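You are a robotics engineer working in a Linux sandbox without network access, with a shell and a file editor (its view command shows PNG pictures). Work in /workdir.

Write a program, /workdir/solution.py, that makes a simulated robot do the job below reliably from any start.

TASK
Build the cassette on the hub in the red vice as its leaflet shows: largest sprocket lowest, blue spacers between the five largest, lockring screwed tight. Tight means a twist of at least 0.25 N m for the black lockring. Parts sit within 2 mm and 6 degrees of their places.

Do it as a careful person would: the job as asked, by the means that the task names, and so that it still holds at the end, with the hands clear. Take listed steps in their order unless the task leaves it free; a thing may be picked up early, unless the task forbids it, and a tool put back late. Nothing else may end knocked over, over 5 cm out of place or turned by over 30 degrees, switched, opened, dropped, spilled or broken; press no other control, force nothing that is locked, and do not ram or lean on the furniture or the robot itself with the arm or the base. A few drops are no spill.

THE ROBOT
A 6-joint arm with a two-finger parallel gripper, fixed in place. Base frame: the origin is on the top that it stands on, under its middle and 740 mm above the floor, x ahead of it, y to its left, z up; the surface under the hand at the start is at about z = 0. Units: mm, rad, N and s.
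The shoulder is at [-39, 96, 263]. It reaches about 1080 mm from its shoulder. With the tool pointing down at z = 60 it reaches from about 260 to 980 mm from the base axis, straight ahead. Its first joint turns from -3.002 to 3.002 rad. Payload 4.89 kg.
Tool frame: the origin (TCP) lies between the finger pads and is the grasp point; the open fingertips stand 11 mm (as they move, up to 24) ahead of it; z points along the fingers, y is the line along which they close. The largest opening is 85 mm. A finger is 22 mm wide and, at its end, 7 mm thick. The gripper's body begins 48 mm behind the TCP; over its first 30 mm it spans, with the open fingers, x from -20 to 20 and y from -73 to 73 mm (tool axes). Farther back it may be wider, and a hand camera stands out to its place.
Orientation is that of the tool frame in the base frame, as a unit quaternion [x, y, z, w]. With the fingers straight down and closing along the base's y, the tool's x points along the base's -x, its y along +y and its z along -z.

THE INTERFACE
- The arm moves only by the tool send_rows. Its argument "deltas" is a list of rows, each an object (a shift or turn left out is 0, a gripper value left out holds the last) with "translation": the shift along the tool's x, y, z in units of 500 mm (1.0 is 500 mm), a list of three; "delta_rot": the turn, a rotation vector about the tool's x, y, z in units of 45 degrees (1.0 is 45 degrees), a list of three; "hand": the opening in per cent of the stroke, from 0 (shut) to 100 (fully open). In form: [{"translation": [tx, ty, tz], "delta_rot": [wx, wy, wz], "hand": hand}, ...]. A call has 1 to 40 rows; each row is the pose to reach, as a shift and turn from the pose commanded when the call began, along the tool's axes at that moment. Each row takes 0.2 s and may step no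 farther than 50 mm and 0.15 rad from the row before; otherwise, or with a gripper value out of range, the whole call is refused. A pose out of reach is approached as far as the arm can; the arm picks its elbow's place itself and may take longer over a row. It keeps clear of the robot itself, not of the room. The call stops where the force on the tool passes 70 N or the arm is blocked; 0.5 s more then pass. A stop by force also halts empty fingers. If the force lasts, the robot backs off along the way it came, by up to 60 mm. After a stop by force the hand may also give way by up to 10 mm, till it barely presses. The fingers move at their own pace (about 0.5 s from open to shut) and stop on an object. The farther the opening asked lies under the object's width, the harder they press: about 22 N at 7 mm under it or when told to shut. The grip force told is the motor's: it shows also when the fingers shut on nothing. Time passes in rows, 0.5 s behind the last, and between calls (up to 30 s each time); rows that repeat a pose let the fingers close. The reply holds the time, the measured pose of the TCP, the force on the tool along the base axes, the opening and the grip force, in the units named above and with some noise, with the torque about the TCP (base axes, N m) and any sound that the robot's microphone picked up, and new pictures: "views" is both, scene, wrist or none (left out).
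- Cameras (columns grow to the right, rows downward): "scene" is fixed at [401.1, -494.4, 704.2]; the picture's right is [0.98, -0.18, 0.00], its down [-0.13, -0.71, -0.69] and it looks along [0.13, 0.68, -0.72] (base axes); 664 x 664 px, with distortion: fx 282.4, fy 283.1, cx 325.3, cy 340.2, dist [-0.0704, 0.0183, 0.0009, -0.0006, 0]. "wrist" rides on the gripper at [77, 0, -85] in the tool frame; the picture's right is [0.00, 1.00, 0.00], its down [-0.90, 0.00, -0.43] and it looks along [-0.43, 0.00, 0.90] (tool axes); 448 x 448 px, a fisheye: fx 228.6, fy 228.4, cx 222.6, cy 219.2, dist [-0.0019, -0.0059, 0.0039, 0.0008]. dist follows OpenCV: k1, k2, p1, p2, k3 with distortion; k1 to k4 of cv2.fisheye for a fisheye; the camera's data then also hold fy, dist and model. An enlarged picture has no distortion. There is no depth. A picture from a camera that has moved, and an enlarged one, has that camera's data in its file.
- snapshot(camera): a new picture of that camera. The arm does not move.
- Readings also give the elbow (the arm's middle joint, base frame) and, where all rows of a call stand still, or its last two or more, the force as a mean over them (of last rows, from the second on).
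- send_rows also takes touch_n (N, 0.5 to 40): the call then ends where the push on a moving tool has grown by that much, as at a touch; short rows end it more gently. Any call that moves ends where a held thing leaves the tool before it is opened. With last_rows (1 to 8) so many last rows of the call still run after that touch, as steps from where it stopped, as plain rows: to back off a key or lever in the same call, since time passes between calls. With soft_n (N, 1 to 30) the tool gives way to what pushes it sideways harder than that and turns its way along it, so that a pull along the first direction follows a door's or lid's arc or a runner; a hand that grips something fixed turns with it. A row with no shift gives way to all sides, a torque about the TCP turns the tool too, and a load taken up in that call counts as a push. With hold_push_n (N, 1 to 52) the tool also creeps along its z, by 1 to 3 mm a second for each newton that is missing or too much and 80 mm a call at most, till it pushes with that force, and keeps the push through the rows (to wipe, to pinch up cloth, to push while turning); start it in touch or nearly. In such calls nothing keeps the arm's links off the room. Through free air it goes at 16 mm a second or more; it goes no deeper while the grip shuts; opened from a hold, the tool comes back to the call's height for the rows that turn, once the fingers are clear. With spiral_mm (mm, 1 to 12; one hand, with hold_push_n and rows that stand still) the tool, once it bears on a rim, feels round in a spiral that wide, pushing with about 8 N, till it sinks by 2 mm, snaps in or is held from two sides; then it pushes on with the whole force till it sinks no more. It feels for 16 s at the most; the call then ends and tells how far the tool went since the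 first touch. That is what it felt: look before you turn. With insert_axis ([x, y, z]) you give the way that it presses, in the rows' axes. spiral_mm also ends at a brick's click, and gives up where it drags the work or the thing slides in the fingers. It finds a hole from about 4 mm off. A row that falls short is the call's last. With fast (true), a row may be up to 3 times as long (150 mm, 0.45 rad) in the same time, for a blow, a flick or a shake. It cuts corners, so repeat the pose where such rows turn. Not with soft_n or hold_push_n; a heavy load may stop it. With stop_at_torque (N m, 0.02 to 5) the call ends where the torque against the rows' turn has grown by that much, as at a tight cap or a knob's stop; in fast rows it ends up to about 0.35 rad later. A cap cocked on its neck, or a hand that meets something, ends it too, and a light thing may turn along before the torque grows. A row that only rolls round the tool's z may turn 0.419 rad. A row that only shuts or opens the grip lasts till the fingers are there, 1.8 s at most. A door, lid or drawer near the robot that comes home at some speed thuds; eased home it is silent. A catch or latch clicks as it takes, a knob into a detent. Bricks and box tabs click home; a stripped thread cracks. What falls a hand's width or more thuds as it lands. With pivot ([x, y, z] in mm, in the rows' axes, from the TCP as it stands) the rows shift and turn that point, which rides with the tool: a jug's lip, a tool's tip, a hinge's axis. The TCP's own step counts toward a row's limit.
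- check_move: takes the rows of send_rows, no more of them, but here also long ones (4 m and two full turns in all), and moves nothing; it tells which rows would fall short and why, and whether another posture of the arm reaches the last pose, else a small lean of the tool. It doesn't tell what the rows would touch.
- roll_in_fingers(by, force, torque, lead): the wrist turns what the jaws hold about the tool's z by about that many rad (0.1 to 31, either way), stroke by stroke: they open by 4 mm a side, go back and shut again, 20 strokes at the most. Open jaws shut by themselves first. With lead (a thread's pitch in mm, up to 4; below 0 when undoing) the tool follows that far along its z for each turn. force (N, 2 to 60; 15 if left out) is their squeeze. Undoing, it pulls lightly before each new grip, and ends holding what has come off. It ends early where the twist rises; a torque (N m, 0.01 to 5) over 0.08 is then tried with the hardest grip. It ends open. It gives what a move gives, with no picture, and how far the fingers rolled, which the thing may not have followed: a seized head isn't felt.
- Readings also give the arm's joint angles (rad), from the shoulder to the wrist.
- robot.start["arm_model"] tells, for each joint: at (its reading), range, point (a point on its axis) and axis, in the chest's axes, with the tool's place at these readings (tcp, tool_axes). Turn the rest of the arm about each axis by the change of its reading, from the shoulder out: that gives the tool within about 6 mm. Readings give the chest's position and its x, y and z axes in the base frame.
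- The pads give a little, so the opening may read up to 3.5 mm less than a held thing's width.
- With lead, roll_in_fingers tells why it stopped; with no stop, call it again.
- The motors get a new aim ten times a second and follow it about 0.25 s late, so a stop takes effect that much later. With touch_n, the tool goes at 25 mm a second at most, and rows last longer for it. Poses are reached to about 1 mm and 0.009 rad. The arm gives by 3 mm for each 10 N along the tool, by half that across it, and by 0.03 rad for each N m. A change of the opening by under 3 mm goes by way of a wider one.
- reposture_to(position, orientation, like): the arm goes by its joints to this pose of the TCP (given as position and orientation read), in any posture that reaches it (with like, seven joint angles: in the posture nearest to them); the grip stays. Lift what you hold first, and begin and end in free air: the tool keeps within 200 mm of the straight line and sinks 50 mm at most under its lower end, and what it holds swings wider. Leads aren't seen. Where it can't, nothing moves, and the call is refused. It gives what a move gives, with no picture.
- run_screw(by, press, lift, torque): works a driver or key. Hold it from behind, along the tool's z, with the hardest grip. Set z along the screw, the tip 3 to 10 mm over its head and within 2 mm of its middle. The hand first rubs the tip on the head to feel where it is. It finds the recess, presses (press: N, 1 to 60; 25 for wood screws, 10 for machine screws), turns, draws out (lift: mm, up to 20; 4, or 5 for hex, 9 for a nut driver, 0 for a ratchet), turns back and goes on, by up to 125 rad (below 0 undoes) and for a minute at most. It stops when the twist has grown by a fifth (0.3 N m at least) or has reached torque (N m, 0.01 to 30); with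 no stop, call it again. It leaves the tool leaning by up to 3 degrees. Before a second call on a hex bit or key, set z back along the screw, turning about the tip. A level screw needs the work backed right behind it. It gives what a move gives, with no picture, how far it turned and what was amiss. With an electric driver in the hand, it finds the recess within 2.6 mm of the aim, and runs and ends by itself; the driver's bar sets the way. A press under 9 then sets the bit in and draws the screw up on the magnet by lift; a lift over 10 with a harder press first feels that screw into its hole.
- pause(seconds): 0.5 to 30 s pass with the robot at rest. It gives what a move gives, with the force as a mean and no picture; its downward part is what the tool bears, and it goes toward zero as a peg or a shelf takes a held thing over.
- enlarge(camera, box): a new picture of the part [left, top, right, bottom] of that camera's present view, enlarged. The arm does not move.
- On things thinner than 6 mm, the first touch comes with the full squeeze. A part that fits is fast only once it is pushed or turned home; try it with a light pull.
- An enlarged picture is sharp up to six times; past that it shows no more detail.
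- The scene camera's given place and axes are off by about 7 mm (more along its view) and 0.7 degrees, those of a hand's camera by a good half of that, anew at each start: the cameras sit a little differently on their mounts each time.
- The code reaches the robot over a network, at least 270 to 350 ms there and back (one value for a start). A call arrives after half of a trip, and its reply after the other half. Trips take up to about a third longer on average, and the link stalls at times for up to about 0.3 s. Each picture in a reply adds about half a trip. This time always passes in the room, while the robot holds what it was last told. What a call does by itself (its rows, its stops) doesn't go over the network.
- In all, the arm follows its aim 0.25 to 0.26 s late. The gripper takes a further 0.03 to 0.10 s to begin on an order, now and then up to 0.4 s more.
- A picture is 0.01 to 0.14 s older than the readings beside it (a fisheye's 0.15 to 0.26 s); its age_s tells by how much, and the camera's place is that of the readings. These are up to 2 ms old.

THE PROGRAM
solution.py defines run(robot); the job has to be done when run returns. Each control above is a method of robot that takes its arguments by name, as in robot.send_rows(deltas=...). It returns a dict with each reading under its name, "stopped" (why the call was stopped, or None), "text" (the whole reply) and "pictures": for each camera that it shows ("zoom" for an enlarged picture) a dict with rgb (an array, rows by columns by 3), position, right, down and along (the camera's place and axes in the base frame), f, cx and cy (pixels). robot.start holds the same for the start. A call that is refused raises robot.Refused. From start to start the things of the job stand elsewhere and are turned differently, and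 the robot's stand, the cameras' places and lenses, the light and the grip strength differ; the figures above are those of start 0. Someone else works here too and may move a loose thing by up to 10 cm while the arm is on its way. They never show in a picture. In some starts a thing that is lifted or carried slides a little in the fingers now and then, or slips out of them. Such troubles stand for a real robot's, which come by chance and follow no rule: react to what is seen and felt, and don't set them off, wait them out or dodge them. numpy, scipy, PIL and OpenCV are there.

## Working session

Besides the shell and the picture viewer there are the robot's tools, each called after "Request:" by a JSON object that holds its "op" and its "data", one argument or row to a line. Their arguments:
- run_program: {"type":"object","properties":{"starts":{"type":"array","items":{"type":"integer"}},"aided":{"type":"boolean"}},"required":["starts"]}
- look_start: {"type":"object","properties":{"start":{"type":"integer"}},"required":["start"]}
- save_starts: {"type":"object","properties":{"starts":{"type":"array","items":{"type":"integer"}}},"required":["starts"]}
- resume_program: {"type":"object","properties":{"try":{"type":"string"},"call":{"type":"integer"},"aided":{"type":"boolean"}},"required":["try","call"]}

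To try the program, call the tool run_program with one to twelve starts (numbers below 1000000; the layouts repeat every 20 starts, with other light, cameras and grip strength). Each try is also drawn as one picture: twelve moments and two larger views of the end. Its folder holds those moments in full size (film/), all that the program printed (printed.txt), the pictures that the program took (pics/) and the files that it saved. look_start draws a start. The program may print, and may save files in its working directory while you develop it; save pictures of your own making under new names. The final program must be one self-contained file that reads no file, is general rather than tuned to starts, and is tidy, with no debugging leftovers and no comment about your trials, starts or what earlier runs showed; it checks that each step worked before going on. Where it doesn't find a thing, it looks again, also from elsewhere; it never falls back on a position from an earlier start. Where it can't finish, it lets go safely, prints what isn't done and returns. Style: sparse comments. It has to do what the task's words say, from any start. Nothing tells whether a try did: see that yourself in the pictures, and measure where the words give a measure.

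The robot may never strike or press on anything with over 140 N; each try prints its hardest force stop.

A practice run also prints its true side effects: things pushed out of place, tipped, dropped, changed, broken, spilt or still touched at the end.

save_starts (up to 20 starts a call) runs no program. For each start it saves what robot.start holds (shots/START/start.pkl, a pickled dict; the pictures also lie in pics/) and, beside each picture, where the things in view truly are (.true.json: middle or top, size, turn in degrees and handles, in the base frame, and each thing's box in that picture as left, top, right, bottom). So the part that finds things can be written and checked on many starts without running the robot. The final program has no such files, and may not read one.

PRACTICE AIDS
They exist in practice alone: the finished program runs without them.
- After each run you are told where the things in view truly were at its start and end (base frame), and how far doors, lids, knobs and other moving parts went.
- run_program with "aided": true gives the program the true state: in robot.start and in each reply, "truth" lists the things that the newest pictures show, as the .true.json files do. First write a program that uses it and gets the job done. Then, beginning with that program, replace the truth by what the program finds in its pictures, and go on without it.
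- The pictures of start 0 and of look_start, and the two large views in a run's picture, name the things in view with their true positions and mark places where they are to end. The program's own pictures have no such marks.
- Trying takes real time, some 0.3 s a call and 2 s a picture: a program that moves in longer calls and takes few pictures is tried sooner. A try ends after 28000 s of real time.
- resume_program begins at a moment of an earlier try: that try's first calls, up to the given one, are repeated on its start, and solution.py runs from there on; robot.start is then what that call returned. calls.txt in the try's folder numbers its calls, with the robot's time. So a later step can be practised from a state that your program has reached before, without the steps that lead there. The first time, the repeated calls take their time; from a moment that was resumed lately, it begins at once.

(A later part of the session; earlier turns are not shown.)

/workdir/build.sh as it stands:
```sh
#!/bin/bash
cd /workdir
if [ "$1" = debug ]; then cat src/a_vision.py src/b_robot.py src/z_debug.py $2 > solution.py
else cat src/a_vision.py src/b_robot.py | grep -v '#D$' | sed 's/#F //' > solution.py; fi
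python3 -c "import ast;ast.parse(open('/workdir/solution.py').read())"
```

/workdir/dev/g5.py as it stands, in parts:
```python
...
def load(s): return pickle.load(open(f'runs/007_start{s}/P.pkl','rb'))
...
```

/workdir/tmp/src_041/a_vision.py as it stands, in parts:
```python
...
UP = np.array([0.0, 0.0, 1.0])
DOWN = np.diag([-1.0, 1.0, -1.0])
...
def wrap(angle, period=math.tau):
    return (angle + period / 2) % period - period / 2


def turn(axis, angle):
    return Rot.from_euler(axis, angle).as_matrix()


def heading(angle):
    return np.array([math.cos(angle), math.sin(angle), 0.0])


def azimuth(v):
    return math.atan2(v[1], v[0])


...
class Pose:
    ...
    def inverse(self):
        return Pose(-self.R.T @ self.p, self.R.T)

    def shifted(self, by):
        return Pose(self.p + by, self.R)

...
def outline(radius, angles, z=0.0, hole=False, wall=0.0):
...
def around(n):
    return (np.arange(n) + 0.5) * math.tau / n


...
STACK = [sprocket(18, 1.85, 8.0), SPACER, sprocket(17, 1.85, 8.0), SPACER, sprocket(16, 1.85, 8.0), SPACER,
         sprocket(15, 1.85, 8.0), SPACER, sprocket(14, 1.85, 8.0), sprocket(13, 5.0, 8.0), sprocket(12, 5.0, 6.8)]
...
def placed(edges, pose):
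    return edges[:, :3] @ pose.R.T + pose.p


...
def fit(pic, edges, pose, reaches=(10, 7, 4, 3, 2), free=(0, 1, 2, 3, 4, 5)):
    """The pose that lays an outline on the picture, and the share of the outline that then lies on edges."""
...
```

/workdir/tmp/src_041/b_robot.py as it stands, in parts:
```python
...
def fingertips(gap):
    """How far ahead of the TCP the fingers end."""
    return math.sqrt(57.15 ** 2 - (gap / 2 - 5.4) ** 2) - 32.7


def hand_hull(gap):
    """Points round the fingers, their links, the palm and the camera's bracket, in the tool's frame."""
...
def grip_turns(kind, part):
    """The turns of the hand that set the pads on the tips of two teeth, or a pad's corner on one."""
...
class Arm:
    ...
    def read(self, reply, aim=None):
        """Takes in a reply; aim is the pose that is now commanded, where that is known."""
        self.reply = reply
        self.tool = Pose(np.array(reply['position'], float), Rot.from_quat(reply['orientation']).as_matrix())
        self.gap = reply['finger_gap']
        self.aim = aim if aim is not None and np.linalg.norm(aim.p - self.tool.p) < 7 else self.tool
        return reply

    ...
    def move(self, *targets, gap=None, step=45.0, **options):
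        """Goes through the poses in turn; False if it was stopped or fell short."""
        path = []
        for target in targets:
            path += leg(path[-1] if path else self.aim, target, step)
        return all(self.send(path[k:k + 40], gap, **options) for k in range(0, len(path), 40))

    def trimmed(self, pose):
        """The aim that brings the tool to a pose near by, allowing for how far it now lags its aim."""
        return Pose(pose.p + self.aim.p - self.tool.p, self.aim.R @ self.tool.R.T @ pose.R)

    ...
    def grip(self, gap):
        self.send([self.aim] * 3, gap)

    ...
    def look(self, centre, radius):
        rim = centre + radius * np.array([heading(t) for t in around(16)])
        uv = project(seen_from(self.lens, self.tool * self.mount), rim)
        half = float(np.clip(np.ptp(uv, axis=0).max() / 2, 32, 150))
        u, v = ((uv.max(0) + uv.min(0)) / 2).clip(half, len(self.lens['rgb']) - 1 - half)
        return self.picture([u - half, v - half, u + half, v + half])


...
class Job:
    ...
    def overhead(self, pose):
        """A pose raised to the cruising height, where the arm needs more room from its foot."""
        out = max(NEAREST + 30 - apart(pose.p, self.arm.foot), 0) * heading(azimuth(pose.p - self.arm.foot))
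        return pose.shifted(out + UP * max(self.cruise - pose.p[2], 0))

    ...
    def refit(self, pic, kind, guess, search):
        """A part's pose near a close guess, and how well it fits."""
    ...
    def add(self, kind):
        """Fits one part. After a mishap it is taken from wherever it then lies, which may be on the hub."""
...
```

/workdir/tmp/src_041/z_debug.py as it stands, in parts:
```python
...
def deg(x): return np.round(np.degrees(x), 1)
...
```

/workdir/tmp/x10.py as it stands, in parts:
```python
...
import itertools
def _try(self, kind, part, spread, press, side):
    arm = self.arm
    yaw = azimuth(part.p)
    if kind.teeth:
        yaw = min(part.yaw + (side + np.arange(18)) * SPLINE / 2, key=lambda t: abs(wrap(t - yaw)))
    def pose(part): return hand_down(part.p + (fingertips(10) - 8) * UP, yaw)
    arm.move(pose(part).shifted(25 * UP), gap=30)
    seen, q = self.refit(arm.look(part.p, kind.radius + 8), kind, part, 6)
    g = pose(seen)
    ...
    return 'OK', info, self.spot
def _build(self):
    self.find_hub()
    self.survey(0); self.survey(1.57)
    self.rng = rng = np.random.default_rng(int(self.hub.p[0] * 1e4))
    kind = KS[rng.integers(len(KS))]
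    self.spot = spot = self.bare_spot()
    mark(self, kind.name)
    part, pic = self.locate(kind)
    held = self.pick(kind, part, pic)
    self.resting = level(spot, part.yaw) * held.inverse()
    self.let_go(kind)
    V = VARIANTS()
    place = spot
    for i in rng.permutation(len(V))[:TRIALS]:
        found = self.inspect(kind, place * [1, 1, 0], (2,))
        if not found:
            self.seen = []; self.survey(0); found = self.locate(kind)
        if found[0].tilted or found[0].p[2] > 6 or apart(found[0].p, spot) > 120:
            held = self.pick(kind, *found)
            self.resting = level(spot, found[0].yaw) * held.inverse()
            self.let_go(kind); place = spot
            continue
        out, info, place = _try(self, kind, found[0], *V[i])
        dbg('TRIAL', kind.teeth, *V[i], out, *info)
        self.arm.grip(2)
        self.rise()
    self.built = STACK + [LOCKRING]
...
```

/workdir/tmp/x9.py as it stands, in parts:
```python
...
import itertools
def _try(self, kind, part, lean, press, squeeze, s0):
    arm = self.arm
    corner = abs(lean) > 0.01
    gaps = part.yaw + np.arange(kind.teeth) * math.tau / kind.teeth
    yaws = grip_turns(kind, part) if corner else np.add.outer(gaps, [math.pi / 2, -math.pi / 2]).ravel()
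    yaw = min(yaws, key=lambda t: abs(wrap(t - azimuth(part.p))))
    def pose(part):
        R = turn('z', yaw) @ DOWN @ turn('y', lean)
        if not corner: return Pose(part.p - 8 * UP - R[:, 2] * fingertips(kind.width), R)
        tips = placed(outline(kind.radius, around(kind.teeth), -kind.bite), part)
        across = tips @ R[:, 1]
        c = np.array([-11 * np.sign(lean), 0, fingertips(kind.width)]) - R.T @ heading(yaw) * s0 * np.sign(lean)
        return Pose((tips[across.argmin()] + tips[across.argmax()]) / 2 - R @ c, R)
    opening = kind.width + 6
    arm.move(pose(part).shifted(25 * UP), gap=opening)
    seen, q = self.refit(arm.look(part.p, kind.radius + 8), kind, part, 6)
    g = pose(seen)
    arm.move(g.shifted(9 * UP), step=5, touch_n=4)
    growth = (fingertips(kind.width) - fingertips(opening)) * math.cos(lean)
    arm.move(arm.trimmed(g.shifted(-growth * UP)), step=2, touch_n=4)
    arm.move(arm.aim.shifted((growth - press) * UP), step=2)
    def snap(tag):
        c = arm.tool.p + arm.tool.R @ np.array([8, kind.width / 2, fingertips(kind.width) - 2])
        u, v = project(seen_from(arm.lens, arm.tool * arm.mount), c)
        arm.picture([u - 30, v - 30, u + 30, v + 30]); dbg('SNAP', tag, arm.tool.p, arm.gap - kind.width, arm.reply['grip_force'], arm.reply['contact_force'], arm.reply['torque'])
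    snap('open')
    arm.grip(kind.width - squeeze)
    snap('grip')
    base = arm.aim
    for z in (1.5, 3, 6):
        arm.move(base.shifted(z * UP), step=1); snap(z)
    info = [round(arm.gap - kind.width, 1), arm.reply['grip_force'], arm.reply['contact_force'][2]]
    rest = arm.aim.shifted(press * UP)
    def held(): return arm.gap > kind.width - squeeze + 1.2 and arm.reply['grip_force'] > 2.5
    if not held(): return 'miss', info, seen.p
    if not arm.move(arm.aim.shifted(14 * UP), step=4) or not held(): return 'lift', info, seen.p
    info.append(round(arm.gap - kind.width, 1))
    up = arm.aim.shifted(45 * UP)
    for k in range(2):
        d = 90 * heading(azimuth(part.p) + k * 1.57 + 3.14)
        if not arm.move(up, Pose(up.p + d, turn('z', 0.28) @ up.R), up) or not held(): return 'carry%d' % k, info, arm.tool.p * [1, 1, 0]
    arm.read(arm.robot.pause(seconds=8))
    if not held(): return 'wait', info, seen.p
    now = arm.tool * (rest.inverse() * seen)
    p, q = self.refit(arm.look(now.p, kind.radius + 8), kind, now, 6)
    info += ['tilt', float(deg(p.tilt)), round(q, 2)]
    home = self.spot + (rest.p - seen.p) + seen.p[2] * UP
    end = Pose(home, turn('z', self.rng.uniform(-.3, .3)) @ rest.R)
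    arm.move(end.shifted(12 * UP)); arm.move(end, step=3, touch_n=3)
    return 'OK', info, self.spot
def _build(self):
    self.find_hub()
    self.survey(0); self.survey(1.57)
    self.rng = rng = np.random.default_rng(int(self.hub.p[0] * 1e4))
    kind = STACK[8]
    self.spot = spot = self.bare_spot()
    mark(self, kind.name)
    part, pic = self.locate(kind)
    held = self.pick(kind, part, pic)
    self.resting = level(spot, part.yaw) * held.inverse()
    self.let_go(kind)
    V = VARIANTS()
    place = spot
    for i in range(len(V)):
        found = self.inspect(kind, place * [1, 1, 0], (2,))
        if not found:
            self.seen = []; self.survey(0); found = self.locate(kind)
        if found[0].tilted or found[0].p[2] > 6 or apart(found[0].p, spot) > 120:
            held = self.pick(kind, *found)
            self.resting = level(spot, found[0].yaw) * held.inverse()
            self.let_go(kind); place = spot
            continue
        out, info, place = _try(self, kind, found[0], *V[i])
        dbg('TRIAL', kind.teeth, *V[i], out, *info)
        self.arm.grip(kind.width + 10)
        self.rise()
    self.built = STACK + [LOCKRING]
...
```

```bash
cd /workdir; python3 - <<'E'
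s=open('tmp/x10.py').read()
a=s.index('def _try'); b=s.index('def _build')
new='''def _try(self, kind, part, lean, press, squeeze, s0):
    arm = self.arm
    corner = abs(lean) > 0.01
    if kind.teeth:
        gaps = part.yaw + np.arange(kind.teeth) * math.tau / kind.teeth
        yaws = grip_turns(kind, part) if corner else np.add.outer(gaps, [math.pi / 2, -math.pi / 2]).ravel()
    else:
        yaws = around(36)
    want = azimuth(part.p) + (0 if abs(lean) < 0.7 else np.sign(lean) * math.copysign(math.pi / 2, wrap(azimuth(part.p) - azimuth(self.hub.p))))
    yaw = min(yaws, key=lambda t: abs(wrap(t - want)))
    width = kind.width
    if corner and kind.teeth:
        width = np.ptp(placed(kind.rim, part) @ heading(yaw + math.pi / 2))
    def pose(part):
        R = turn('z', yaw) @ DOWN @ turn('y', lean)
        if not corner: return Pose(part.p - 8 * UP - R[:, 2] * fingertips(width), R)
        tips = placed(outline(kind.radius, around(kind.teeth or 360), -kind.bite), part)
        across = tips @ R[:, 1]
        c = np.array([-11 * np.sign(lean), 0, fingertips(width)]) - R.T @ heading(yaw) * s0 * np.sign(lean)
        return Pose((tips[across.argmin()] + tips[across.argmax()]) / 2 - R @ c, R)
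    opening = width + 5
    arm.move(self.overhead(pose(part)), pose(part).shifted(25 * UP), gap=opening)
    seen, q = self.refit(arm.look(part.p, kind.radius + 8), kind, part, 6)
    g = pose(seen)
    arm.move(g.shifted(9 * UP), step=5, touch_n=4)
    growth = (fingertips(width) - fingertips(opening)) * math.cos(lean)
    arm.move(arm.trimmed(g.shifted(-growth * UP)), step=2, touch_n=4)
    floor = (hand_hull(opening)[:1] * 0 + np.array([-11 * np.sign(lean), 0, fingertips(opening)])) @ arm.tool.R.T + arm.tool.p
    arm.move(arm.aim.shifted((growth - press) * UP), step=2)
    arm.grip(width - squeeze)
    info = [round(arm.gap - width, 1), arm.reply['grip_force'], arm.reply['contact_force'][2], round(floor[0, 2], 1)]
    rest = arm.aim.shifted(press * UP)
    held = rest.inverse() * seen
    ok = arm.move(arm.aim.shifted(14 * UP), step=4)
    pic = arm.look((arm.tool * held).p, kind.radius + 14)
    qs = [fit(pic, kind.rim, p, (8, 5, 3, 2))[1] for p in (arm.tool * held, seen)]
    info += [round(arm.gap - width, 1), arm.reply['grip_force']]
    if qs[0] < qs[1]: return 'lift', info, seen.p
    up = arm.aim.shifted(45 * UP)
    for k in range(2):
        d = 90 * heading(azimuth(part.p) + k * 1.57 + 3.14) * (1 if abs(lean) < 0.7 else 0.4)
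        if not arm.move(up, Pose(up.p + d, turn('z', 0.28) @ up.R), up): return 'carry%d' % k, info, arm.tool.p * [1, 1, 0]
    arm.read(arm.robot.pause(seconds=8))
    now = arm.tool * held
    p, q = fit(arm.look(now.p, kind.radius + 8), kind.rim, now, (8, 5, 3, 2))
    info += [round(arm.gap - width, 1), 'tilt', float(deg(p.tilt)), round(q, 2)]
    if q < 0.3: return 'lost', info, seen.p
    home = self.spot + (rest.p - seen.p) + seen.p[2] * UP
    end = Pose(home, turn('z', self.rng.uniform(-.3, .3)) @ rest.R)
    arm.move(end.shifted(12 * UP)); arm.move(end, step=3, touch_n=3)
    return 'OK', info, self.spot
'''
s=s[:a]+new+s[b:]
s=s.replace("self.arm.grip(2)","self.arm.grip(kind.width + 10)")
s=s[:s.index('KS = ')]+'''KS = [STACK[8], STACK[6], STACK[8], STACK[2]]
def VARIANTS():
    return (list(itertools.product((0,), (-0.3, 0.5), (1.0, 2.0), (0,))) + list(itertools.product((-0.3,), (0.5,), (1.5, 2.5), (1.5,)))
            + list(itertools.product((-0.7, 0.7, 1.0), (0.5,), (2.0, 6.0), (0.0, 1.2))))
TRIALS = 18
'''
open('tmp/x11.py','w').write(s)
E
cat > dev/trials2.py <<'E'
import sys,glob,collections
T=[l.split()[1:] for p in sys.argv[1:] for f in sorted(glob.glob(f'/workdir/runs/{p}_*/log.txt')) for l in open(f) if l.startswith('TRIAL')]
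D=collections.defaultdict(list)
for t in T: D[tuple(map(float,t[1:5]))].append(t)
for k in sorted(D):
    v=D[k]; ok=[t for t in v if t[5]=='OK']
    print(k,f'{len(ok)}/{len(v)}',' '.join(t[0]+t[5][:2]+t[5][5:] for t in v),'| gap',' '.join(t[6] for t in v),'| F',' '.join(t[7].split('.')[0] for t in v),'| Fz',' '.join(t[8].split('.')[0] for t in v),'| floor',' '.join(t[9] for t in v))
E
./build.sh debug tmp/x11.py
```

```text
(no output)
```

Request:
{"op": "run_program", "data": {
  "starts": [0,2,4,9,11,14]
}}

```text
start 0: the program ran to its end; ended at 623 s after 320 calls; force stops 0; side effects: none; picture: runs/044_start0/film.png
truly, at the start (base frame, mm): eighteen-tooth sprocket middle [396.0, 68.0, 15.0], turned -13.0 degrees; sprocket spacer middle [789.0, 268.0, 15.0], turned -3.0 degrees; seventeen-tooth sprocket middle [420.0, 170.0, 15.0], turned -13.0 degrees; sprocket spacer middle [866.0, 119.0, 15.0], turned -3.0 degrees; sixteen-tooth sprocket middle [444.0, 270.0, 15.0], turned -13.0 degrees; sprocket spacer middle [870.0, 194.0, 15.0], turned -3.0 degrees; fifteen-tooth sprocket middle [493.0, 45.0, 15.0], turned -13.0 degrees; sprocket spacer middle [874.0, 268.0, 15.0], turned -3.0 degrees; fourteen-tooth sprocket middle [517.0, 147.0, 15.0], turned -13.0 degrees; thirteen-tooth sprocket middle [541.0, 247.0, 16.0], turned -13.0 degrees; twelve-tooth sprocket middle [781.0, 133.0, 16.0], turned -3.0 degrees; black lockring middle [755.0, 385.0, 7.0], turned 18.0 degrees; leaflet middle [75.0, 542.0, 133.0], turned 0.0 degrees; ball ring middle [280.0, 348.0, 8.0], turned 0.0 degrees; leaflet middle [551.0, 533.0, 133.0], turned 1.0 degrees; large ball cage middle [185.0, 383.0, 3.0], turned 0.0 degrees
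truly, at the end (base frame, mm): eighteen-tooth sprocket middle [396.0, 68.0, 15.0], turned -13.0 degrees; sprocket spacer middle [789.0, 268.0, 15.0], turned -3.0 degrees; seventeen-tooth sprocket middle [420.0, 170.0, 15.0], turned -13.0 degrees; sprocket spacer middle [866.0, 119.0, 15.0], turned -3.0 degrees; sixteen-tooth sprocket middle [444.0, 270.0, 15.0], turned -13.0 degrees; sprocket spacer middle [870.0, 194.0, 15.0], turned -3.0 degrees; fifteen-tooth sprocket middle [493.0, 45.0, 15.0], turned -13.0 degrees; sprocket spacer middle [874.0, 268.0, 15.0], turned -3.0 degrees; fourteen-tooth sprocket middle [655.0, -8.0, 1.0], turned -24.0 degrees; thirteen-tooth sprocket middle [541.0, 247.0, 16.0], turned -13.0 degrees; twelve-tooth sprocket middle [781.0, 133.0, 16.0], turned -3.0 degrees; black lockring middle [755.0, 385.0, 7.0], turned 18.0 degrees; sprocket rest middle [469.0, 159.0, 7.0], turned -13.0 degrees; spacer rest middle [827.0, 196.0, 7.0], turned -3.0 degrees; chain box middle [980.0, -52.0, 14.0], turned 93.0 degrees; puncture kit middle [990.0, 73.0, 11.0], turned 86.0 degrees
Stopped: end of the drill. Not fitted:

start 2: the program ran to its end; ended at 632 s after 315 calls; force stops 0; side effects: none; picture: runs/044_start2/film.png
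truly, at the start (base frame, mm): eighteen-tooth sprocket middle [249.0, 405.0, 15.0], turned 45.0 degrees; sprocket spacer middle [383.0, 676.0, 15.0], turned 18.0 degrees; seventeen-tooth sprocket middle [174.0, 479.0, 15.0], turned 45.0 degrees; sprocket spacer middle [509.0, 565.0, 15.0], turned 18.0 degrees; sixteen-tooth sprocket middle [101.0, 551.0, 15.0], turned 45.0 degrees; sprocket spacer middle [486.0, 636.0, 15.0], turned 18.0 degrees; fifteen-tooth sprocket middle [319.0, 476.0, 15.0], turned 45.0 degrees; sprocket spacer middle [462.0, 707.0, 15.0], turned 18.0 degrees; fourteen-tooth sprocket middle [245.0, 550.0, 15.0], turned 45.0 degrees; thirteen-tooth sprocket middle [171.0, 622.0, 16.0], turned 45.0 degrees; twelve-tooth sprocket middle [425.0, 547.0, 16.0], turned 18.0 degrees; black lockring middle [324.0, 764.0, 7.0], turned 107.0 degrees; sprocket rest middle [210.0, 514.0, 7.0], turned 45.0 degrees; spacer rest middle [445.0, 623.0, 7.0], turned 18.0 degrees; gear ring middle [15.0, 380.0, 15.0], turned 45.0 degrees; planet cage middle [79.0, 316.0, 14.0], turned 45.0 degrees
truly, at the end (base frame, mm): eighteen-tooth sprocket middle [249.0, 405.0, 15.0], turned 45.0 degrees; sprocket spacer middle [383.0, 676.0, 15.0], turned 18.0 degrees; seventeen-tooth sprocket middle [175.0, 479.0, 15.0], turned 45.0 degrees; sprocket spacer middle [509.0, 565.0, 15.0], turned 18.0 degrees; sixteen-tooth sprocket middle [101.0, 551.0, 15.0], turned 45.0 degrees; sprocket spacer middle [486.0, 636.0, 15.0], turned 18.0 degrees; fifteen-tooth sprocket middle [319.0, 476.0, 15.0], turned 45.0 degrees; sprocket spacer middle [462.0, 707.0, 15.0], turned 18.0 degrees; fourteen-tooth sprocket middle [458.0, 407.0, 1.0], turned 0.0 degrees; thirteen-tooth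 sprocket middle [171.0, 622.0, 16.0], turned 45.0 degrees; twelve-tooth sprocket middle [425.0, 547.0, 16.0], turned 18.0 degrees; black lockring middle [324.0, 764.0, 7.0], turned 107.0 degrees; spacer rest middle [445.0, 623.0, 7.0], turned 18.0 degrees; sprocket rest middle [210.0, 514.0, 7.0], turned 45.0 degrees; chain box middle [729.0, 656.0, 14.0], turned 138.0 degrees; planet cage middle [79.0, 316.0, 14.0], turned 45.0 degrees
Stopped: end of the drill. Not fitted:

start 4: the program ran to its end; ended at 620 s after 322 calls; force stops 0; side effects: none; picture: runs/044_start4/film.png
truly, at the start (base frame, mm): eighteen-tooth sprocket middle [318.0, 403.0, 15.0], turned 67.0 degrees; sprocket spacer middle [382.0, 718.0, 15.0], turned 23.0 degrees; seventeen-tooth sprocket middle [222.0, 445.0, 15.0], turned 67.0 degrees; sprocket spacer middle [516.0, 618.0, 15.0], turned 23.0 degrees; sixteen-tooth sprocket middle [127.0, 485.0, 15.0], turned 67.0 degrees; sprocket spacer middle [487.0, 687.0, 15.0], turned 23.0 degrees; fifteen-tooth sprocket middle [357.0, 495.0, 15.0], turned 67.0 degrees; sprocket spacer middle [458.0, 756.0, 15.0], turned 23.0 degrees; fourteen-tooth sprocket middle [261.0, 537.0, 15.0], turned 67.0 degrees; thirteen-tooth sprocket middle [166.0, 577.0, 16.0], turned 67.0 degrees; twelve-tooth sprocket middle [434.0, 594.0, 16.0], turned 23.0 degrees; black lockring middle [315.0, 822.0, 7.0], turned -50.0 degrees
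truly, at the end (base frame, mm): eighteen-tooth sprocket middle [318.0, 403.0, 15.0], turned 67.0 degrees; sprocket spacer middle [382.0, 718.0, 15.0], turned 23.0 degrees; seventeen-tooth sprocket middle [222.0, 445.0, 15.0], turned 67.0 degrees; sprocket spacer middle [516.0, 618.0, 15.0], turned 23.0 degrees; sixteen-tooth sprocket middle [127.0, 485.0, 15.0], turned 67.0 degrees; sprocket spacer middle [487.0, 687.0, 15.0], turned 23.0 degrees; fifteen-tooth sprocket middle [357.0, 495.0, 15.0], turned 67.0 degrees; sprocket spacer middle [458.0, 756.0, 15.0], turned 23.0 degrees; fourteen-tooth sprocket middle [515.0, 468.0, 1.0], turned 106.0 degrees; thirteen-tooth sprocket middle [166.0, 577.0, 16.0], turned 67.0 degrees; twelve-tooth sprocket middle [434.0, 594.0, 16.0], turned 23.0 degrees; black lockring middle [315.0, 822.0, 7.0], turned -50.0 degrees; spacer rest middle [448.0, 670.0, 7.0], turned 23.0 degrees; chain box middle [729.0, 656.0, 14.0], turned 138.0 degrees; sprocket rest middle [241.0, 491.0, 7.0], turned 67.0 degrees; puncture kit middle [648.0, 752.0, 11.0], turned 131.0 degrees
Stopped: end of the drill. Not fitted:

start 9: the program ran to its end; ended at 562 s after 298 calls; force stops 0; side effects: none; picture: runs/044_start9/film.png
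truly, at the start (base frame, mm): eighteen-tooth sprocket middle [278.0, 225.0, 15.0], turned -23.0 degrees; sprocket spacer middle [670.0, 267.0, 15.0], turned 9.0 degrees; seventeen-tooth sprocket middle [319.0, 322.0, 15.0], turned -23.0 degrees; sprocket spacer middle [776.0, 137.0, 15.0], turned 9.0 degrees; sixteen-tooth sprocket middle [359.0, 417.0, 15.0], turned -23.0 degrees; sprocket spacer middle [764.0, 211.0, 15.0], turned 9.0 degrees; fifteen-tooth sprocket middle [370.0, 186.0, 15.0], turned -23.0 degrees; sprocket spacer middle [753.0, 285.0, 15.0], turned 9.0 degrees; fourteen-tooth sprocket middle [411.0, 283.0, 15.0], turned -23.0 degrees; thirteen-tooth sprocket middle [451.0, 377.0, 16.0], turned -23.0 degrees; twelve-tooth sprocket middle [690.0, 134.0, 16.0], turned 9.0 degrees; black lockring middle [688.0, 447.0, 7.0], turned 16.0 degrees
truly, at the end (base frame, mm): eighteen-tooth sprocket middle [278.0, 225.0, 15.0], turned -23.0 degrees; sprocket spacer middle [670.0, 267.0, 15.0], turned 9.0 degrees; seventeen-tooth sprocket middle [319.0, 322.0, 15.0], turned -23.0 degrees; sprocket spacer middle [776.0, 137.0, 15.0], turned 9.0 degrees; sixteen-tooth sprocket middle [359.0, 417.0, 15.0], turned -23.0 degrees; sprocket spacer middle [764.0, 211.0, 15.0], turned 9.0 degrees; fifteen-tooth sprocket middle [370.0, 186.0, 15.0], turned -23.0 degrees; sprocket spacer middle [753.0, 285.0, 15.0], turned 9.0 degrees; fourteen-tooth sprocket middle [516.0, 65.0, 1.0], turned -18.0 degrees; thirteen-tooth sprocket middle [451.0, 377.0, 16.0], turned -23.0 degrees; twelve-tooth sprocket middle [690.0, 134.0, 16.0], turned 9.0 degrees; black lockring middle [688.0, 447.0, 7.0], turned 16.0 degrees; spacer rest middle [722.0, 204.0, 7.0], turned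 9.0 degrees; sprocket rest middle [365.0, 302.0, 7.0], turned -23.0 degrees; chain box middle [880.0, -2.0, 14.0], turned 93.0 degrees; puncture kit middle [890.0, 123.0, 11.0], turned 86.0 degrees
Stopped: end of the drill. Not fitted:

start 11: the program ran to its end; ended at 523 s after 292 calls; force stops 0; side effects: none; picture: runs/044_start11/film.png
truly, at the start (base frame, mm): eighteen-tooth sprocket middle [349.0, 146.0, 15.0], turned 3.0 degrees; sprocket spacer middle [780.0, 269.0, 16.0], turned -35.0 degrees; seventeen-tooth sprocket middle [343.0, 251.0, 15.0], turned 3.0 degrees; sprocket spacer middle [768.0, 102.0, 16.0], turned -35.0 degrees; sixteen-tooth sprocket middle [337.0, 354.0, 15.0], turned 3.0 degrees; sprocket spacer middle [811.0, 163.0, 16.0], turned -35.0 degrees; fifteen-tooth sprocket middle [449.0, 152.0, 15.0], turned 3.0 degrees; sprocket spacer middle [853.0, 225.0, 16.0], turned -35.0 degrees; fourteen-tooth sprocket middle [443.0, 256.0, 15.0], turned 3.0 degrees; thirteen-tooth sprocket middle [437.0, 359.0, 16.0], turned 3.0 degrees; twelve-tooth sprocket middle [704.0, 158.0, 16.0], turned -35.0 degrees; black lockring middle [674.0, 383.0, 7.0], turned 162.0 degrees; leaflet middle [25.0, 542.0, 133.0], turned 0.0 degrees
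truly, at the end (base frame, mm): eighteen-tooth sprocket middle [349.0, 146.0, 15.0], turned 3.0 degrees; sprocket spacer middle [780.0, 269.0, 16.0], turned -35.0 degrees; seventeen-tooth sprocket middle [343.0, 251.0, 15.0], turned 3.0 degrees; sprocket spacer middle [768.0, 102.0, 16.0], turned -35.0 degrees; sixteen-tooth sprocket middle [337.0, 354.0, 15.0], turned 3.0 degrees; sprocket spacer middle [811.0, 163.0, 16.0], turned -35.0 degrees; fifteen-tooth sprocket middle [597.0, 4.0, 1.0], turned -22.0 degrees; sprocket spacer middle [853.0, 225.0, 16.0], turned -35.0 degrees; fourteen-tooth sprocket middle [443.0, 256.0, 15.0], turned 3.0 degrees; thirteen-tooth sprocket middle [437.0, 359.0, 16.0], turned 3.0 degrees; twelve-tooth sprocket middle [704.0, 158.0, 16.0], turned -35.0 degrees; black lockring middle [674.0, 383.0, 7.0], turned 162.0 degrees; spacer rest middle [775.0, 187.0, 7.0], turned -35.0 degrees; sprocket rest middle [393.0, 254.0, 7.0], turned 3.0 degrees; chain box middle [930.0, -52.0, 14.0], turned 93.0 degrees; puncture kit middle [940.0, 73.0, 11.0], turned 86.0 degrees
Stopped: end of the drill. Not fitted:

start 14: the program ran to its end; ended at 568 s after 297 calls; force stops 0; side effects: none; picture: runs/044_start14/film.png
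truly, at the start (base frame, mm): eighteen-tooth sprocket middle [355.0, 153.0, 15.0], turned -6.0 degrees; sprocket spacer middle [706.0, 296.0, 16.0], turned -21.0 degrees; seventeen-tooth sprocket middle [366.0, 258.0, 15.0], turned -6.0 degrees; sprocket spacer middle [734.0, 131.0, 16.0], turned -21.0 degrees; sixteen-tooth sprocket middle [376.0, 360.0, 15.0], turned -6.0 degrees; sprocket spacer middle [761.0, 201.0, 16.0], turned -21.0 degrees; fifteen-tooth sprocket middle [455.0, 144.0, 15.0], turned -6.0 degrees; sprocket spacer middle [787.0, 271.0, 16.0], turned -21.0 degrees; fourteen-tooth sprocket middle [465.0, 248.0, 15.0], turned -6.0 degrees; thirteen-tooth sprocket middle [475.0, 351.0, 16.0], turned -6.0 degrees; twelve-tooth sprocket middle [658.0, 170.0, 16.0], turned -21.0 degrees; black lockring middle [623.0, 394.0, 7.0], turned -112.0 degrees; sprocket rest middle [416.0, 253.0, 7.0], turned -6.0 degrees; planet cage middle [229.0, 168.0, 14.0], turned 0.0 degrees
truly, at the end (base frame, mm): eighteen-tooth sprocket middle [355.0, 153.0, 15.0], turned -6.0 degrees; sprocket spacer middle [706.0, 296.0, 16.0], turned -21.0 degrees; seventeen-tooth sprocket middle [499.0, 52.0, 1.0], turned -14.0 degrees; sprocket spacer middle [734.0, 131.0, 16.0], turned -21.0 degrees; sixteen-tooth sprocket middle [376.0, 360.0, 15.0], turned -6.0 degrees; sprocket spacer middle [761.0, 201.0, 16.0], turned -21.0 degrees; fifteen-tooth sprocket middle [455.0, 144.0, 15.0], turned -6.0 degrees; fourteen-tooth sprocket middle [465.0, 248.0, 15.0], turned -6.0 degrees; thirteen-tooth sprocket middle [475.0, 351.0, 16.0], turned -6.0 degrees; twelve-tooth sprocket middle [658.0, 170.0, 16.0], turned -21.0 degrees; black lockring middle [623.0, 394.0, 7.0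], turned -112.0 degrees; sprocket rest middle [416.0, 253.0, 7.0], turned -6.0 degrees; spacer rest middle [721.0, 216.0, 7.0], turned -21.0 degrees; planet cage middle [229.0, 168.0, 14.0], turned 0.0 degrees; gear ring middle [229.0, 258.0, 15.0], turned 0.0 degrees; ball ring middle [229.0, 348.0, 8.0], turned 0.0 degrees
Stopped: end of the drill. Not fitted:
```

```bash
cd /workdir; python3 dev/trials2.py 044
```

```text
(-0.7, 0.5, 2.0, 0.0) 0/6 14li 15li 17li 14li 14li 14li | gap -1.1 -1.7 -1.3 -1.4 -1.0 -1.0 | F 0 0 0 0 1 1 | Fz 3 2 2 3 4 3 | floor 0.2 -0.3 -0.0 0.0 -0.3 -0.1
(-0.7, 0.5, 2.0, 1.2) 0/6 14li 15li 17li 14li 14li 14li | gap -1.4 -1.1 -1.6 -1.2 -1.9 -1.1 | F 0 0 0 1 0 1 | Fz 0 2 3 3 3 3 | floor 0.0 -0.2 0.1 -0.1 -0.1 -0.1
(-0.7, 0.5, 6.0, 0.0) 3/6 14OK 15OK 17li 14ca0 14OK 14ca1 | gap -1.7 -1.1 -2.5 -1.4 -1.5 -1.1 | F 7 13 8 10 9 12 | Fz 3 3 3 3 3 3 | floor 0.2 0.2 0.1 0.0 0.1 -0.1
(-0.7, 0.5, 6.0, 1.2) 3/6 14OK 15li 17li 14OK 14OK 14li | gap -1.3 -3.1 -2.6 -1.5 -1.5 -1.3 | F 10 6 7 10 10 10 | Fz 5 4 5 2 3 3 | floor 0.0 0.0 -0.1 -0.1 0.0 0.1
(-0.3, 0.5, 1.5, 1.5) 0/6 14li 15li 17li 14li 14li 14li | gap -0.8 -0.7 -1.1 -1.4 -1.3 -1.6 | F 1 0 1 0 0 0 | Fz 2 2 3 3 3 1 | floor -0.1 0.1 0.1 -0.1 0.1 -0.0
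(-0.3, 0.5, 2.5, 1.5) 4/6 14OK 15OK 17lo 14OK 14OK 14li | gap -1.5 -1.5 -1.0 -1.8 -1.3 -1.7 | F 1 3 3 1 1 1 | Fz 3 4 3 3 2 2 | floor 0.0 0.1 0.1 0.0 -0.0 -0.1
(0.0, -0.3, 1.0, 0.0) 0/6 14li 15li 17li 14li 14li 14li | gap -0.5 -0.1 -0.2 -0.2 -0.9 -0.7 | F 1 0 0 1 1 0 | Fz 2 3 2 2 2 0 | floor 0.2 0.1 0.1 0.2 0.3 0.1
(0.0, -0.3, 2.0, 0.0) 0/6 14li 15li 17li 14li 14li 14li | gap -1.0 -1.0 -1.5 -1.8 -0.5 -1.5 | F 1 1 0 0 3 0 | Fz 3 4 3 3 0 2 | floor 0.1 0.2 0.1 0.2 0.1 0.3
(0.0, 0.5, 1.0, 0.0) 0/6 14li 15li 17li 14li 14li 14li | gap -0.5 -0.6 -0.3 -0.7 -0.4 -1.0 | F 1 0 1 2 0 1 | Fz 4 3 3 1 2 2 | floor 0.1 0.1 0.3 0.1 0.1 0.1
(0.0, 0.5, 2.0, 0.0) 0/6 14li 15li 17li 14li 14li 14li | gap -1.3 -1.9 -1.7 -1.4 -1.5 -3.1 | F 2 0 1 1 1 2 | Fz 4 6 5 5 4 6 | floor 0.1 0.3 0.1 -0.0 0.1 0.1
(0.7, 0.5, 2.0, 0.0) 2/6 14OK 15li 17lo 14lo 14OK 14li | gap -1.1 -1.3 -1.5 -1.3 -1.5 -1.1 | F 1 0 0 0 0 1 | Fz 3 1 2 3 2 2 | floor 0.2 0.0 0.1 0.0 -0.1 0.0
(0.7, 0.5, 2.0, 1.2) 0/6 14li 15li 17li 14lo 14lo 14li | gap -1.3 -1.4 -1.7 -1.1 -1.2 -1.5 | F 1 0 0 1 0 0 | Fz 3 3 2 3 3 2 | floor 0.0 0.0 0.2 0.2 -0.1 0.0
(0.7, 0.5, 6.0, 0.0) 4/6 14OK 15lo 17lo 14OK 14OK 14OK | gap -1.2 -2.2 -1.7 -1.5 -1.3 -1.3 | F 10 8 10 10 10 12 | Fz 2 4 3 2 4 4 | floor -0.1 -0.1 -0.0 0.2 0.1 -0.1
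(0.7, 0.5, 6.0, 1.2) 4/6 14OK 15li 17lo 14OK 14OK 14OK | gap -1.3 -2.4 -2.5 -1.6 -1.6 -1.7 | F 10 10 11 8 9 10 | Fz 3 5 5 3 3 4 | floor 0.2 -0.2 0.1 0.0 0.0 -0.1
(1.0, 0.5, 2.0, 0.0) 3/6 14OK 15li 17li 14li 14OK 14OK | gap -1.0 -1.6 -0.8 -1.0 -1.4 -1.2 | F 1 0 0 0 0 0 | Fz 2 3 3 3 2 4 | floor -0.1 0.0 0.0 0.1 0.2 0.1
(1.0, 0.5, 2.0, 1.2) 0/6 14li 15li 17li 14li 14li 14ca1 | gap -1.2 -1.4 -1.2 -1.7 -1.2 -1.5 | F 0 0 1 0 0 3 | Fz 2 2 3 3 3 5 | floor -0.1 0.1 -0.1 0.0 0.1 -0.1
(1.0, 0.5, 6.0, 0.0) 6/6 14OK 15OK 17OK 14OK 14OK 14OK | gap -1.2 -2.0 -1.9 -1.5 -1.0 -1.8 | F 10 10 11 10 12 10 | Fz 0 3 2 3 4 5 | floor 0.1 0.1 0.1 -0.1 0.1 0.1
(1.0, 0.5, 6.0, 1.2) 6/6 14OK 15OK 17OK 14OK 14OK 14OK | gap -1.8 -1.4 -1.5 -1.5 -1.6 -1.7 | F 10 14 16 13 9 10 | Fz 3 3 2 4 3 4 | floor 0.1 -0.1 0.0 0.1 0.1 0.1
```

```bash
cd /workdir
python3 - <<'E'
import pickle,numpy as np
np.set_printoptions(suppress=True,precision=2)
for s in (0,1,5):
    d=pickle.load(open(f'shots/{s}/start.pkl','rb'))
    m=d['arm_model']
    for k,v in m.items(): print(k,np.array(v).tolist() if k not in('range',) else np.array(v).round(2).tolist())
    print({k:v for k,v in d.items() if k in('position','orientation','joint angles','elbow','chest position')})
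E
cat tmp/x7.py
```

```text
at [0.8039, 0.00628, 0.0, 1.66086, 1.66714, 1.5708, 0.8046]
range [[-2.97, 2.97], [-1.66, 1.95], [0.0, 0.0], [0.03, 2.86], [-1.15, 4.76], [-2.97, 2.97], [-3.05, 3.05]]
point [[60.0, 0.0, 0.0], [-39.4, 95.8, 0.0], [-39.4, 95.8, 0.0], [56.8, 6.8, 425.0], [327.6, 287.7, 387.3], [236.2, 375.9, 387.3], [305.5, 447.9, 287.3]]
axis [[0.0, 0.0, 1.0], [-0.72, 0.694, 0.0], [0.0, 0.0, 0.0], [-0.72, 0.694, 0.0], [0.72, -0.694, 0.0], [-0.694, -0.72, 0.0001], [-0.0001, -0.0001, -1.0]]
slides [False, False, False, False, False, False, False]
tcp [305.5, 447.9, 145.3]
tool_axes [[-1.0, 0.0008, 0.0001], [0.0008, 1.0, -0.0001], [-0.0001, -0.0001, -1.0]]
{'position': [305.6, 447.6, 408.2], 'orientation': [0.001, 1.0, 0.0, 0.0], 'joint angles': [0.805, 0.007, 0.0, 1.662, 1.667, 1.571, 0.805], 'elbow': [58.2, 7.2, 688.2], 'chest position': [-0.0, 0.0, 262.8]}
at [0.99431, 0.00628, 0.0, 1.77029, 1.77657, 1.5708, 0.99449]
range [[-2.97, 2.97], [-1.66, 1.95], [0.0, 0.0], [0.03, 2.86], [-1.15, 4.76], [-2.97, 2.97], [-3.05, 3.05]]
point [[60.0, 0.0, 0.0], [-55.7, 75.2, 0.0], [-55.7, 75.2, 0.0], [55.6, 6.0, 425.0], [264.8, 327.7, 344.9], [158.3, 397.0, 344.9], [212.8, 480.8, 245.0]]
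axis [[0.0, 0.0, 1.0], [-0.8383, 0.5451, 0.0], [0.0, 0.0, 0.0], [-0.8383, 0.5451, 0.0], [0.8383, -0.5451, 0.0], [-0.5451, -0.8383, -0.0001], [0.0, 0.0001, -1.0]]
slides [False, False, False, False, False, False, False]
tcp [212.8, 480.8, 102.9]
tool_axes [[-1.0, 0.0003, 0.0], [0.0003, 1.0, 0.0001], [0.0, 0.0001, -1.0]]
{'position': [212.3, 480.5, 365.9], 'orientation': [0.0, 1.0, 0.0, 0.0], 'joint angles': [0.995, 0.007, 0.0, 1.77, 1.777, 1.571, 0.995], 'elbow': [54.5, 8.9, 688.0], 'chest position': [-0.2, -0.4, 263.1]}
at [-0.29182, -0.04922, 0.0, 1.71322, 1.66417, 1.5708, -0.29182]
range [[-2.97, 2.97], [-1.66, 1.95], [0.0, 0.0], [0.03, 2.86], [-1.15, 4.76], [-2.97, 2.97], [-3.05, 3.05]]
point [[60.0, 0.0, 0.0], [99.7, 132.2, 0.0], [99.7, 132.2, 0.0], [42.0, 12.7, 424.5], [415.8, -99.6, 388.0], [452.3, 22.1, 388.0], [548.1, -6.7, 288.0]]
axis [[0.0, 0.0, 1.0], [0.2876, 0.9577, 0.0], [0.0, 0.0, 0.0], [0.2876, 0.9577, 0.0], [-0.2876, -0.9577, 0.0], [-0.9577, 0.2876, 0.0], [0.0, 0.0001, -1.0]]
slides [False, False, False, False, False, False, False]
tcp [548.1, -6.7, 146.0]
tool_axes [[-1.0, 0.0, 0.0], [0.0, 1.0, 0.0001], [0.0, 0.0001, -1.0]]
{'position': [548.1, -6.7, 408.9], 'orientation': [0.0, 1.0, 0.0, 0.0], 'joint angles': [-0.291, -0.049, 0.0, 1.714, 1.663, 1.571, -0.291], 'elbow': [41.2, 12.3, 688.4], 'chest position': [-0.2, -0.2, 263.2]}

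# dev only: turn parts over or lay them off their rails, to practise the recovery
_put_on = Job.put_on
_DONE = {}
def _put_on2(self, kind, part, pic):
    global upside_down
    n, arm = len(self.built), self.arm
    if n in _DONE or kind is SPACER: return _put_on(self, kind, part, pic)
    _DONE[n] = True
    rng = np.random.default_rng(int(self.hub.p[0] * 1e4) + 977 * n)
    mode = rng.choice(['none', 'none', 'none', 'flip', 'flipback', 'flipoff', 'off'])
    if kind is LOCKRING: mode = rng.choice(['flip', 'flipback'])
    dbg('SABOTAGE', mode)
    if mode == 'none': return _put_on(self, kind, part, pic)
    rails = rail_direction(pic, part, kind, self.white) if kind.teeth else None
    by = np.zeros(3)
    if mode.endswith('off') and rails is not None:
        across = heading(rails + math.pi / 2) * rng.choice([-1, 1])
        if across @ (part.p - self.hub.p) < 0 and apart(part.p, self.hub.p) < 130: across = -across
        by = rng.uniform(13, kind.radius + 6) * across
        if apart(part.p + by, arm.foot) < 290: by = -by
    now, shape = (part, pic), kind
    if mode != 'off':
        real, shapes = upside_down, dict(FACE_DOWN)
        upside_down = lambda *a: True
        FACE_DOWN.clear()
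        try: self.turn_over(kind, part, pic)
        finally:
            upside_down = real
            FACE_DOWN.update(shapes)
        if mode == 'flip':
            self.seen = [s for s in self.seen if s[1] < 1]
            raise Mishap('it slipped out (sabotage)')
        now, shape = self.locate(kind), FACE_DOWN.get(kind, kind)
    held = self.pick(shape, *now)
    yaw = (arm.tool * held).yaw + (0 if rails is None else wrap(rails - arm.tool.yaw, math.pi))
    pose = level(part.p + by + (shape.height - kind.height) * UP, yaw) * held.inverse()
    self.travel(pose.shifted(12 * UP))
    arm.move(pose.shifted(3 * UP), step=2, touch_n=3)
    arm.grip(min(kind.width + 8, STROKE))
    arm.move(arm.aim.shifted(10 * UP))
    raise Mishap('it slipped out (sabotage)')
Job.put_on = _put_on2
```

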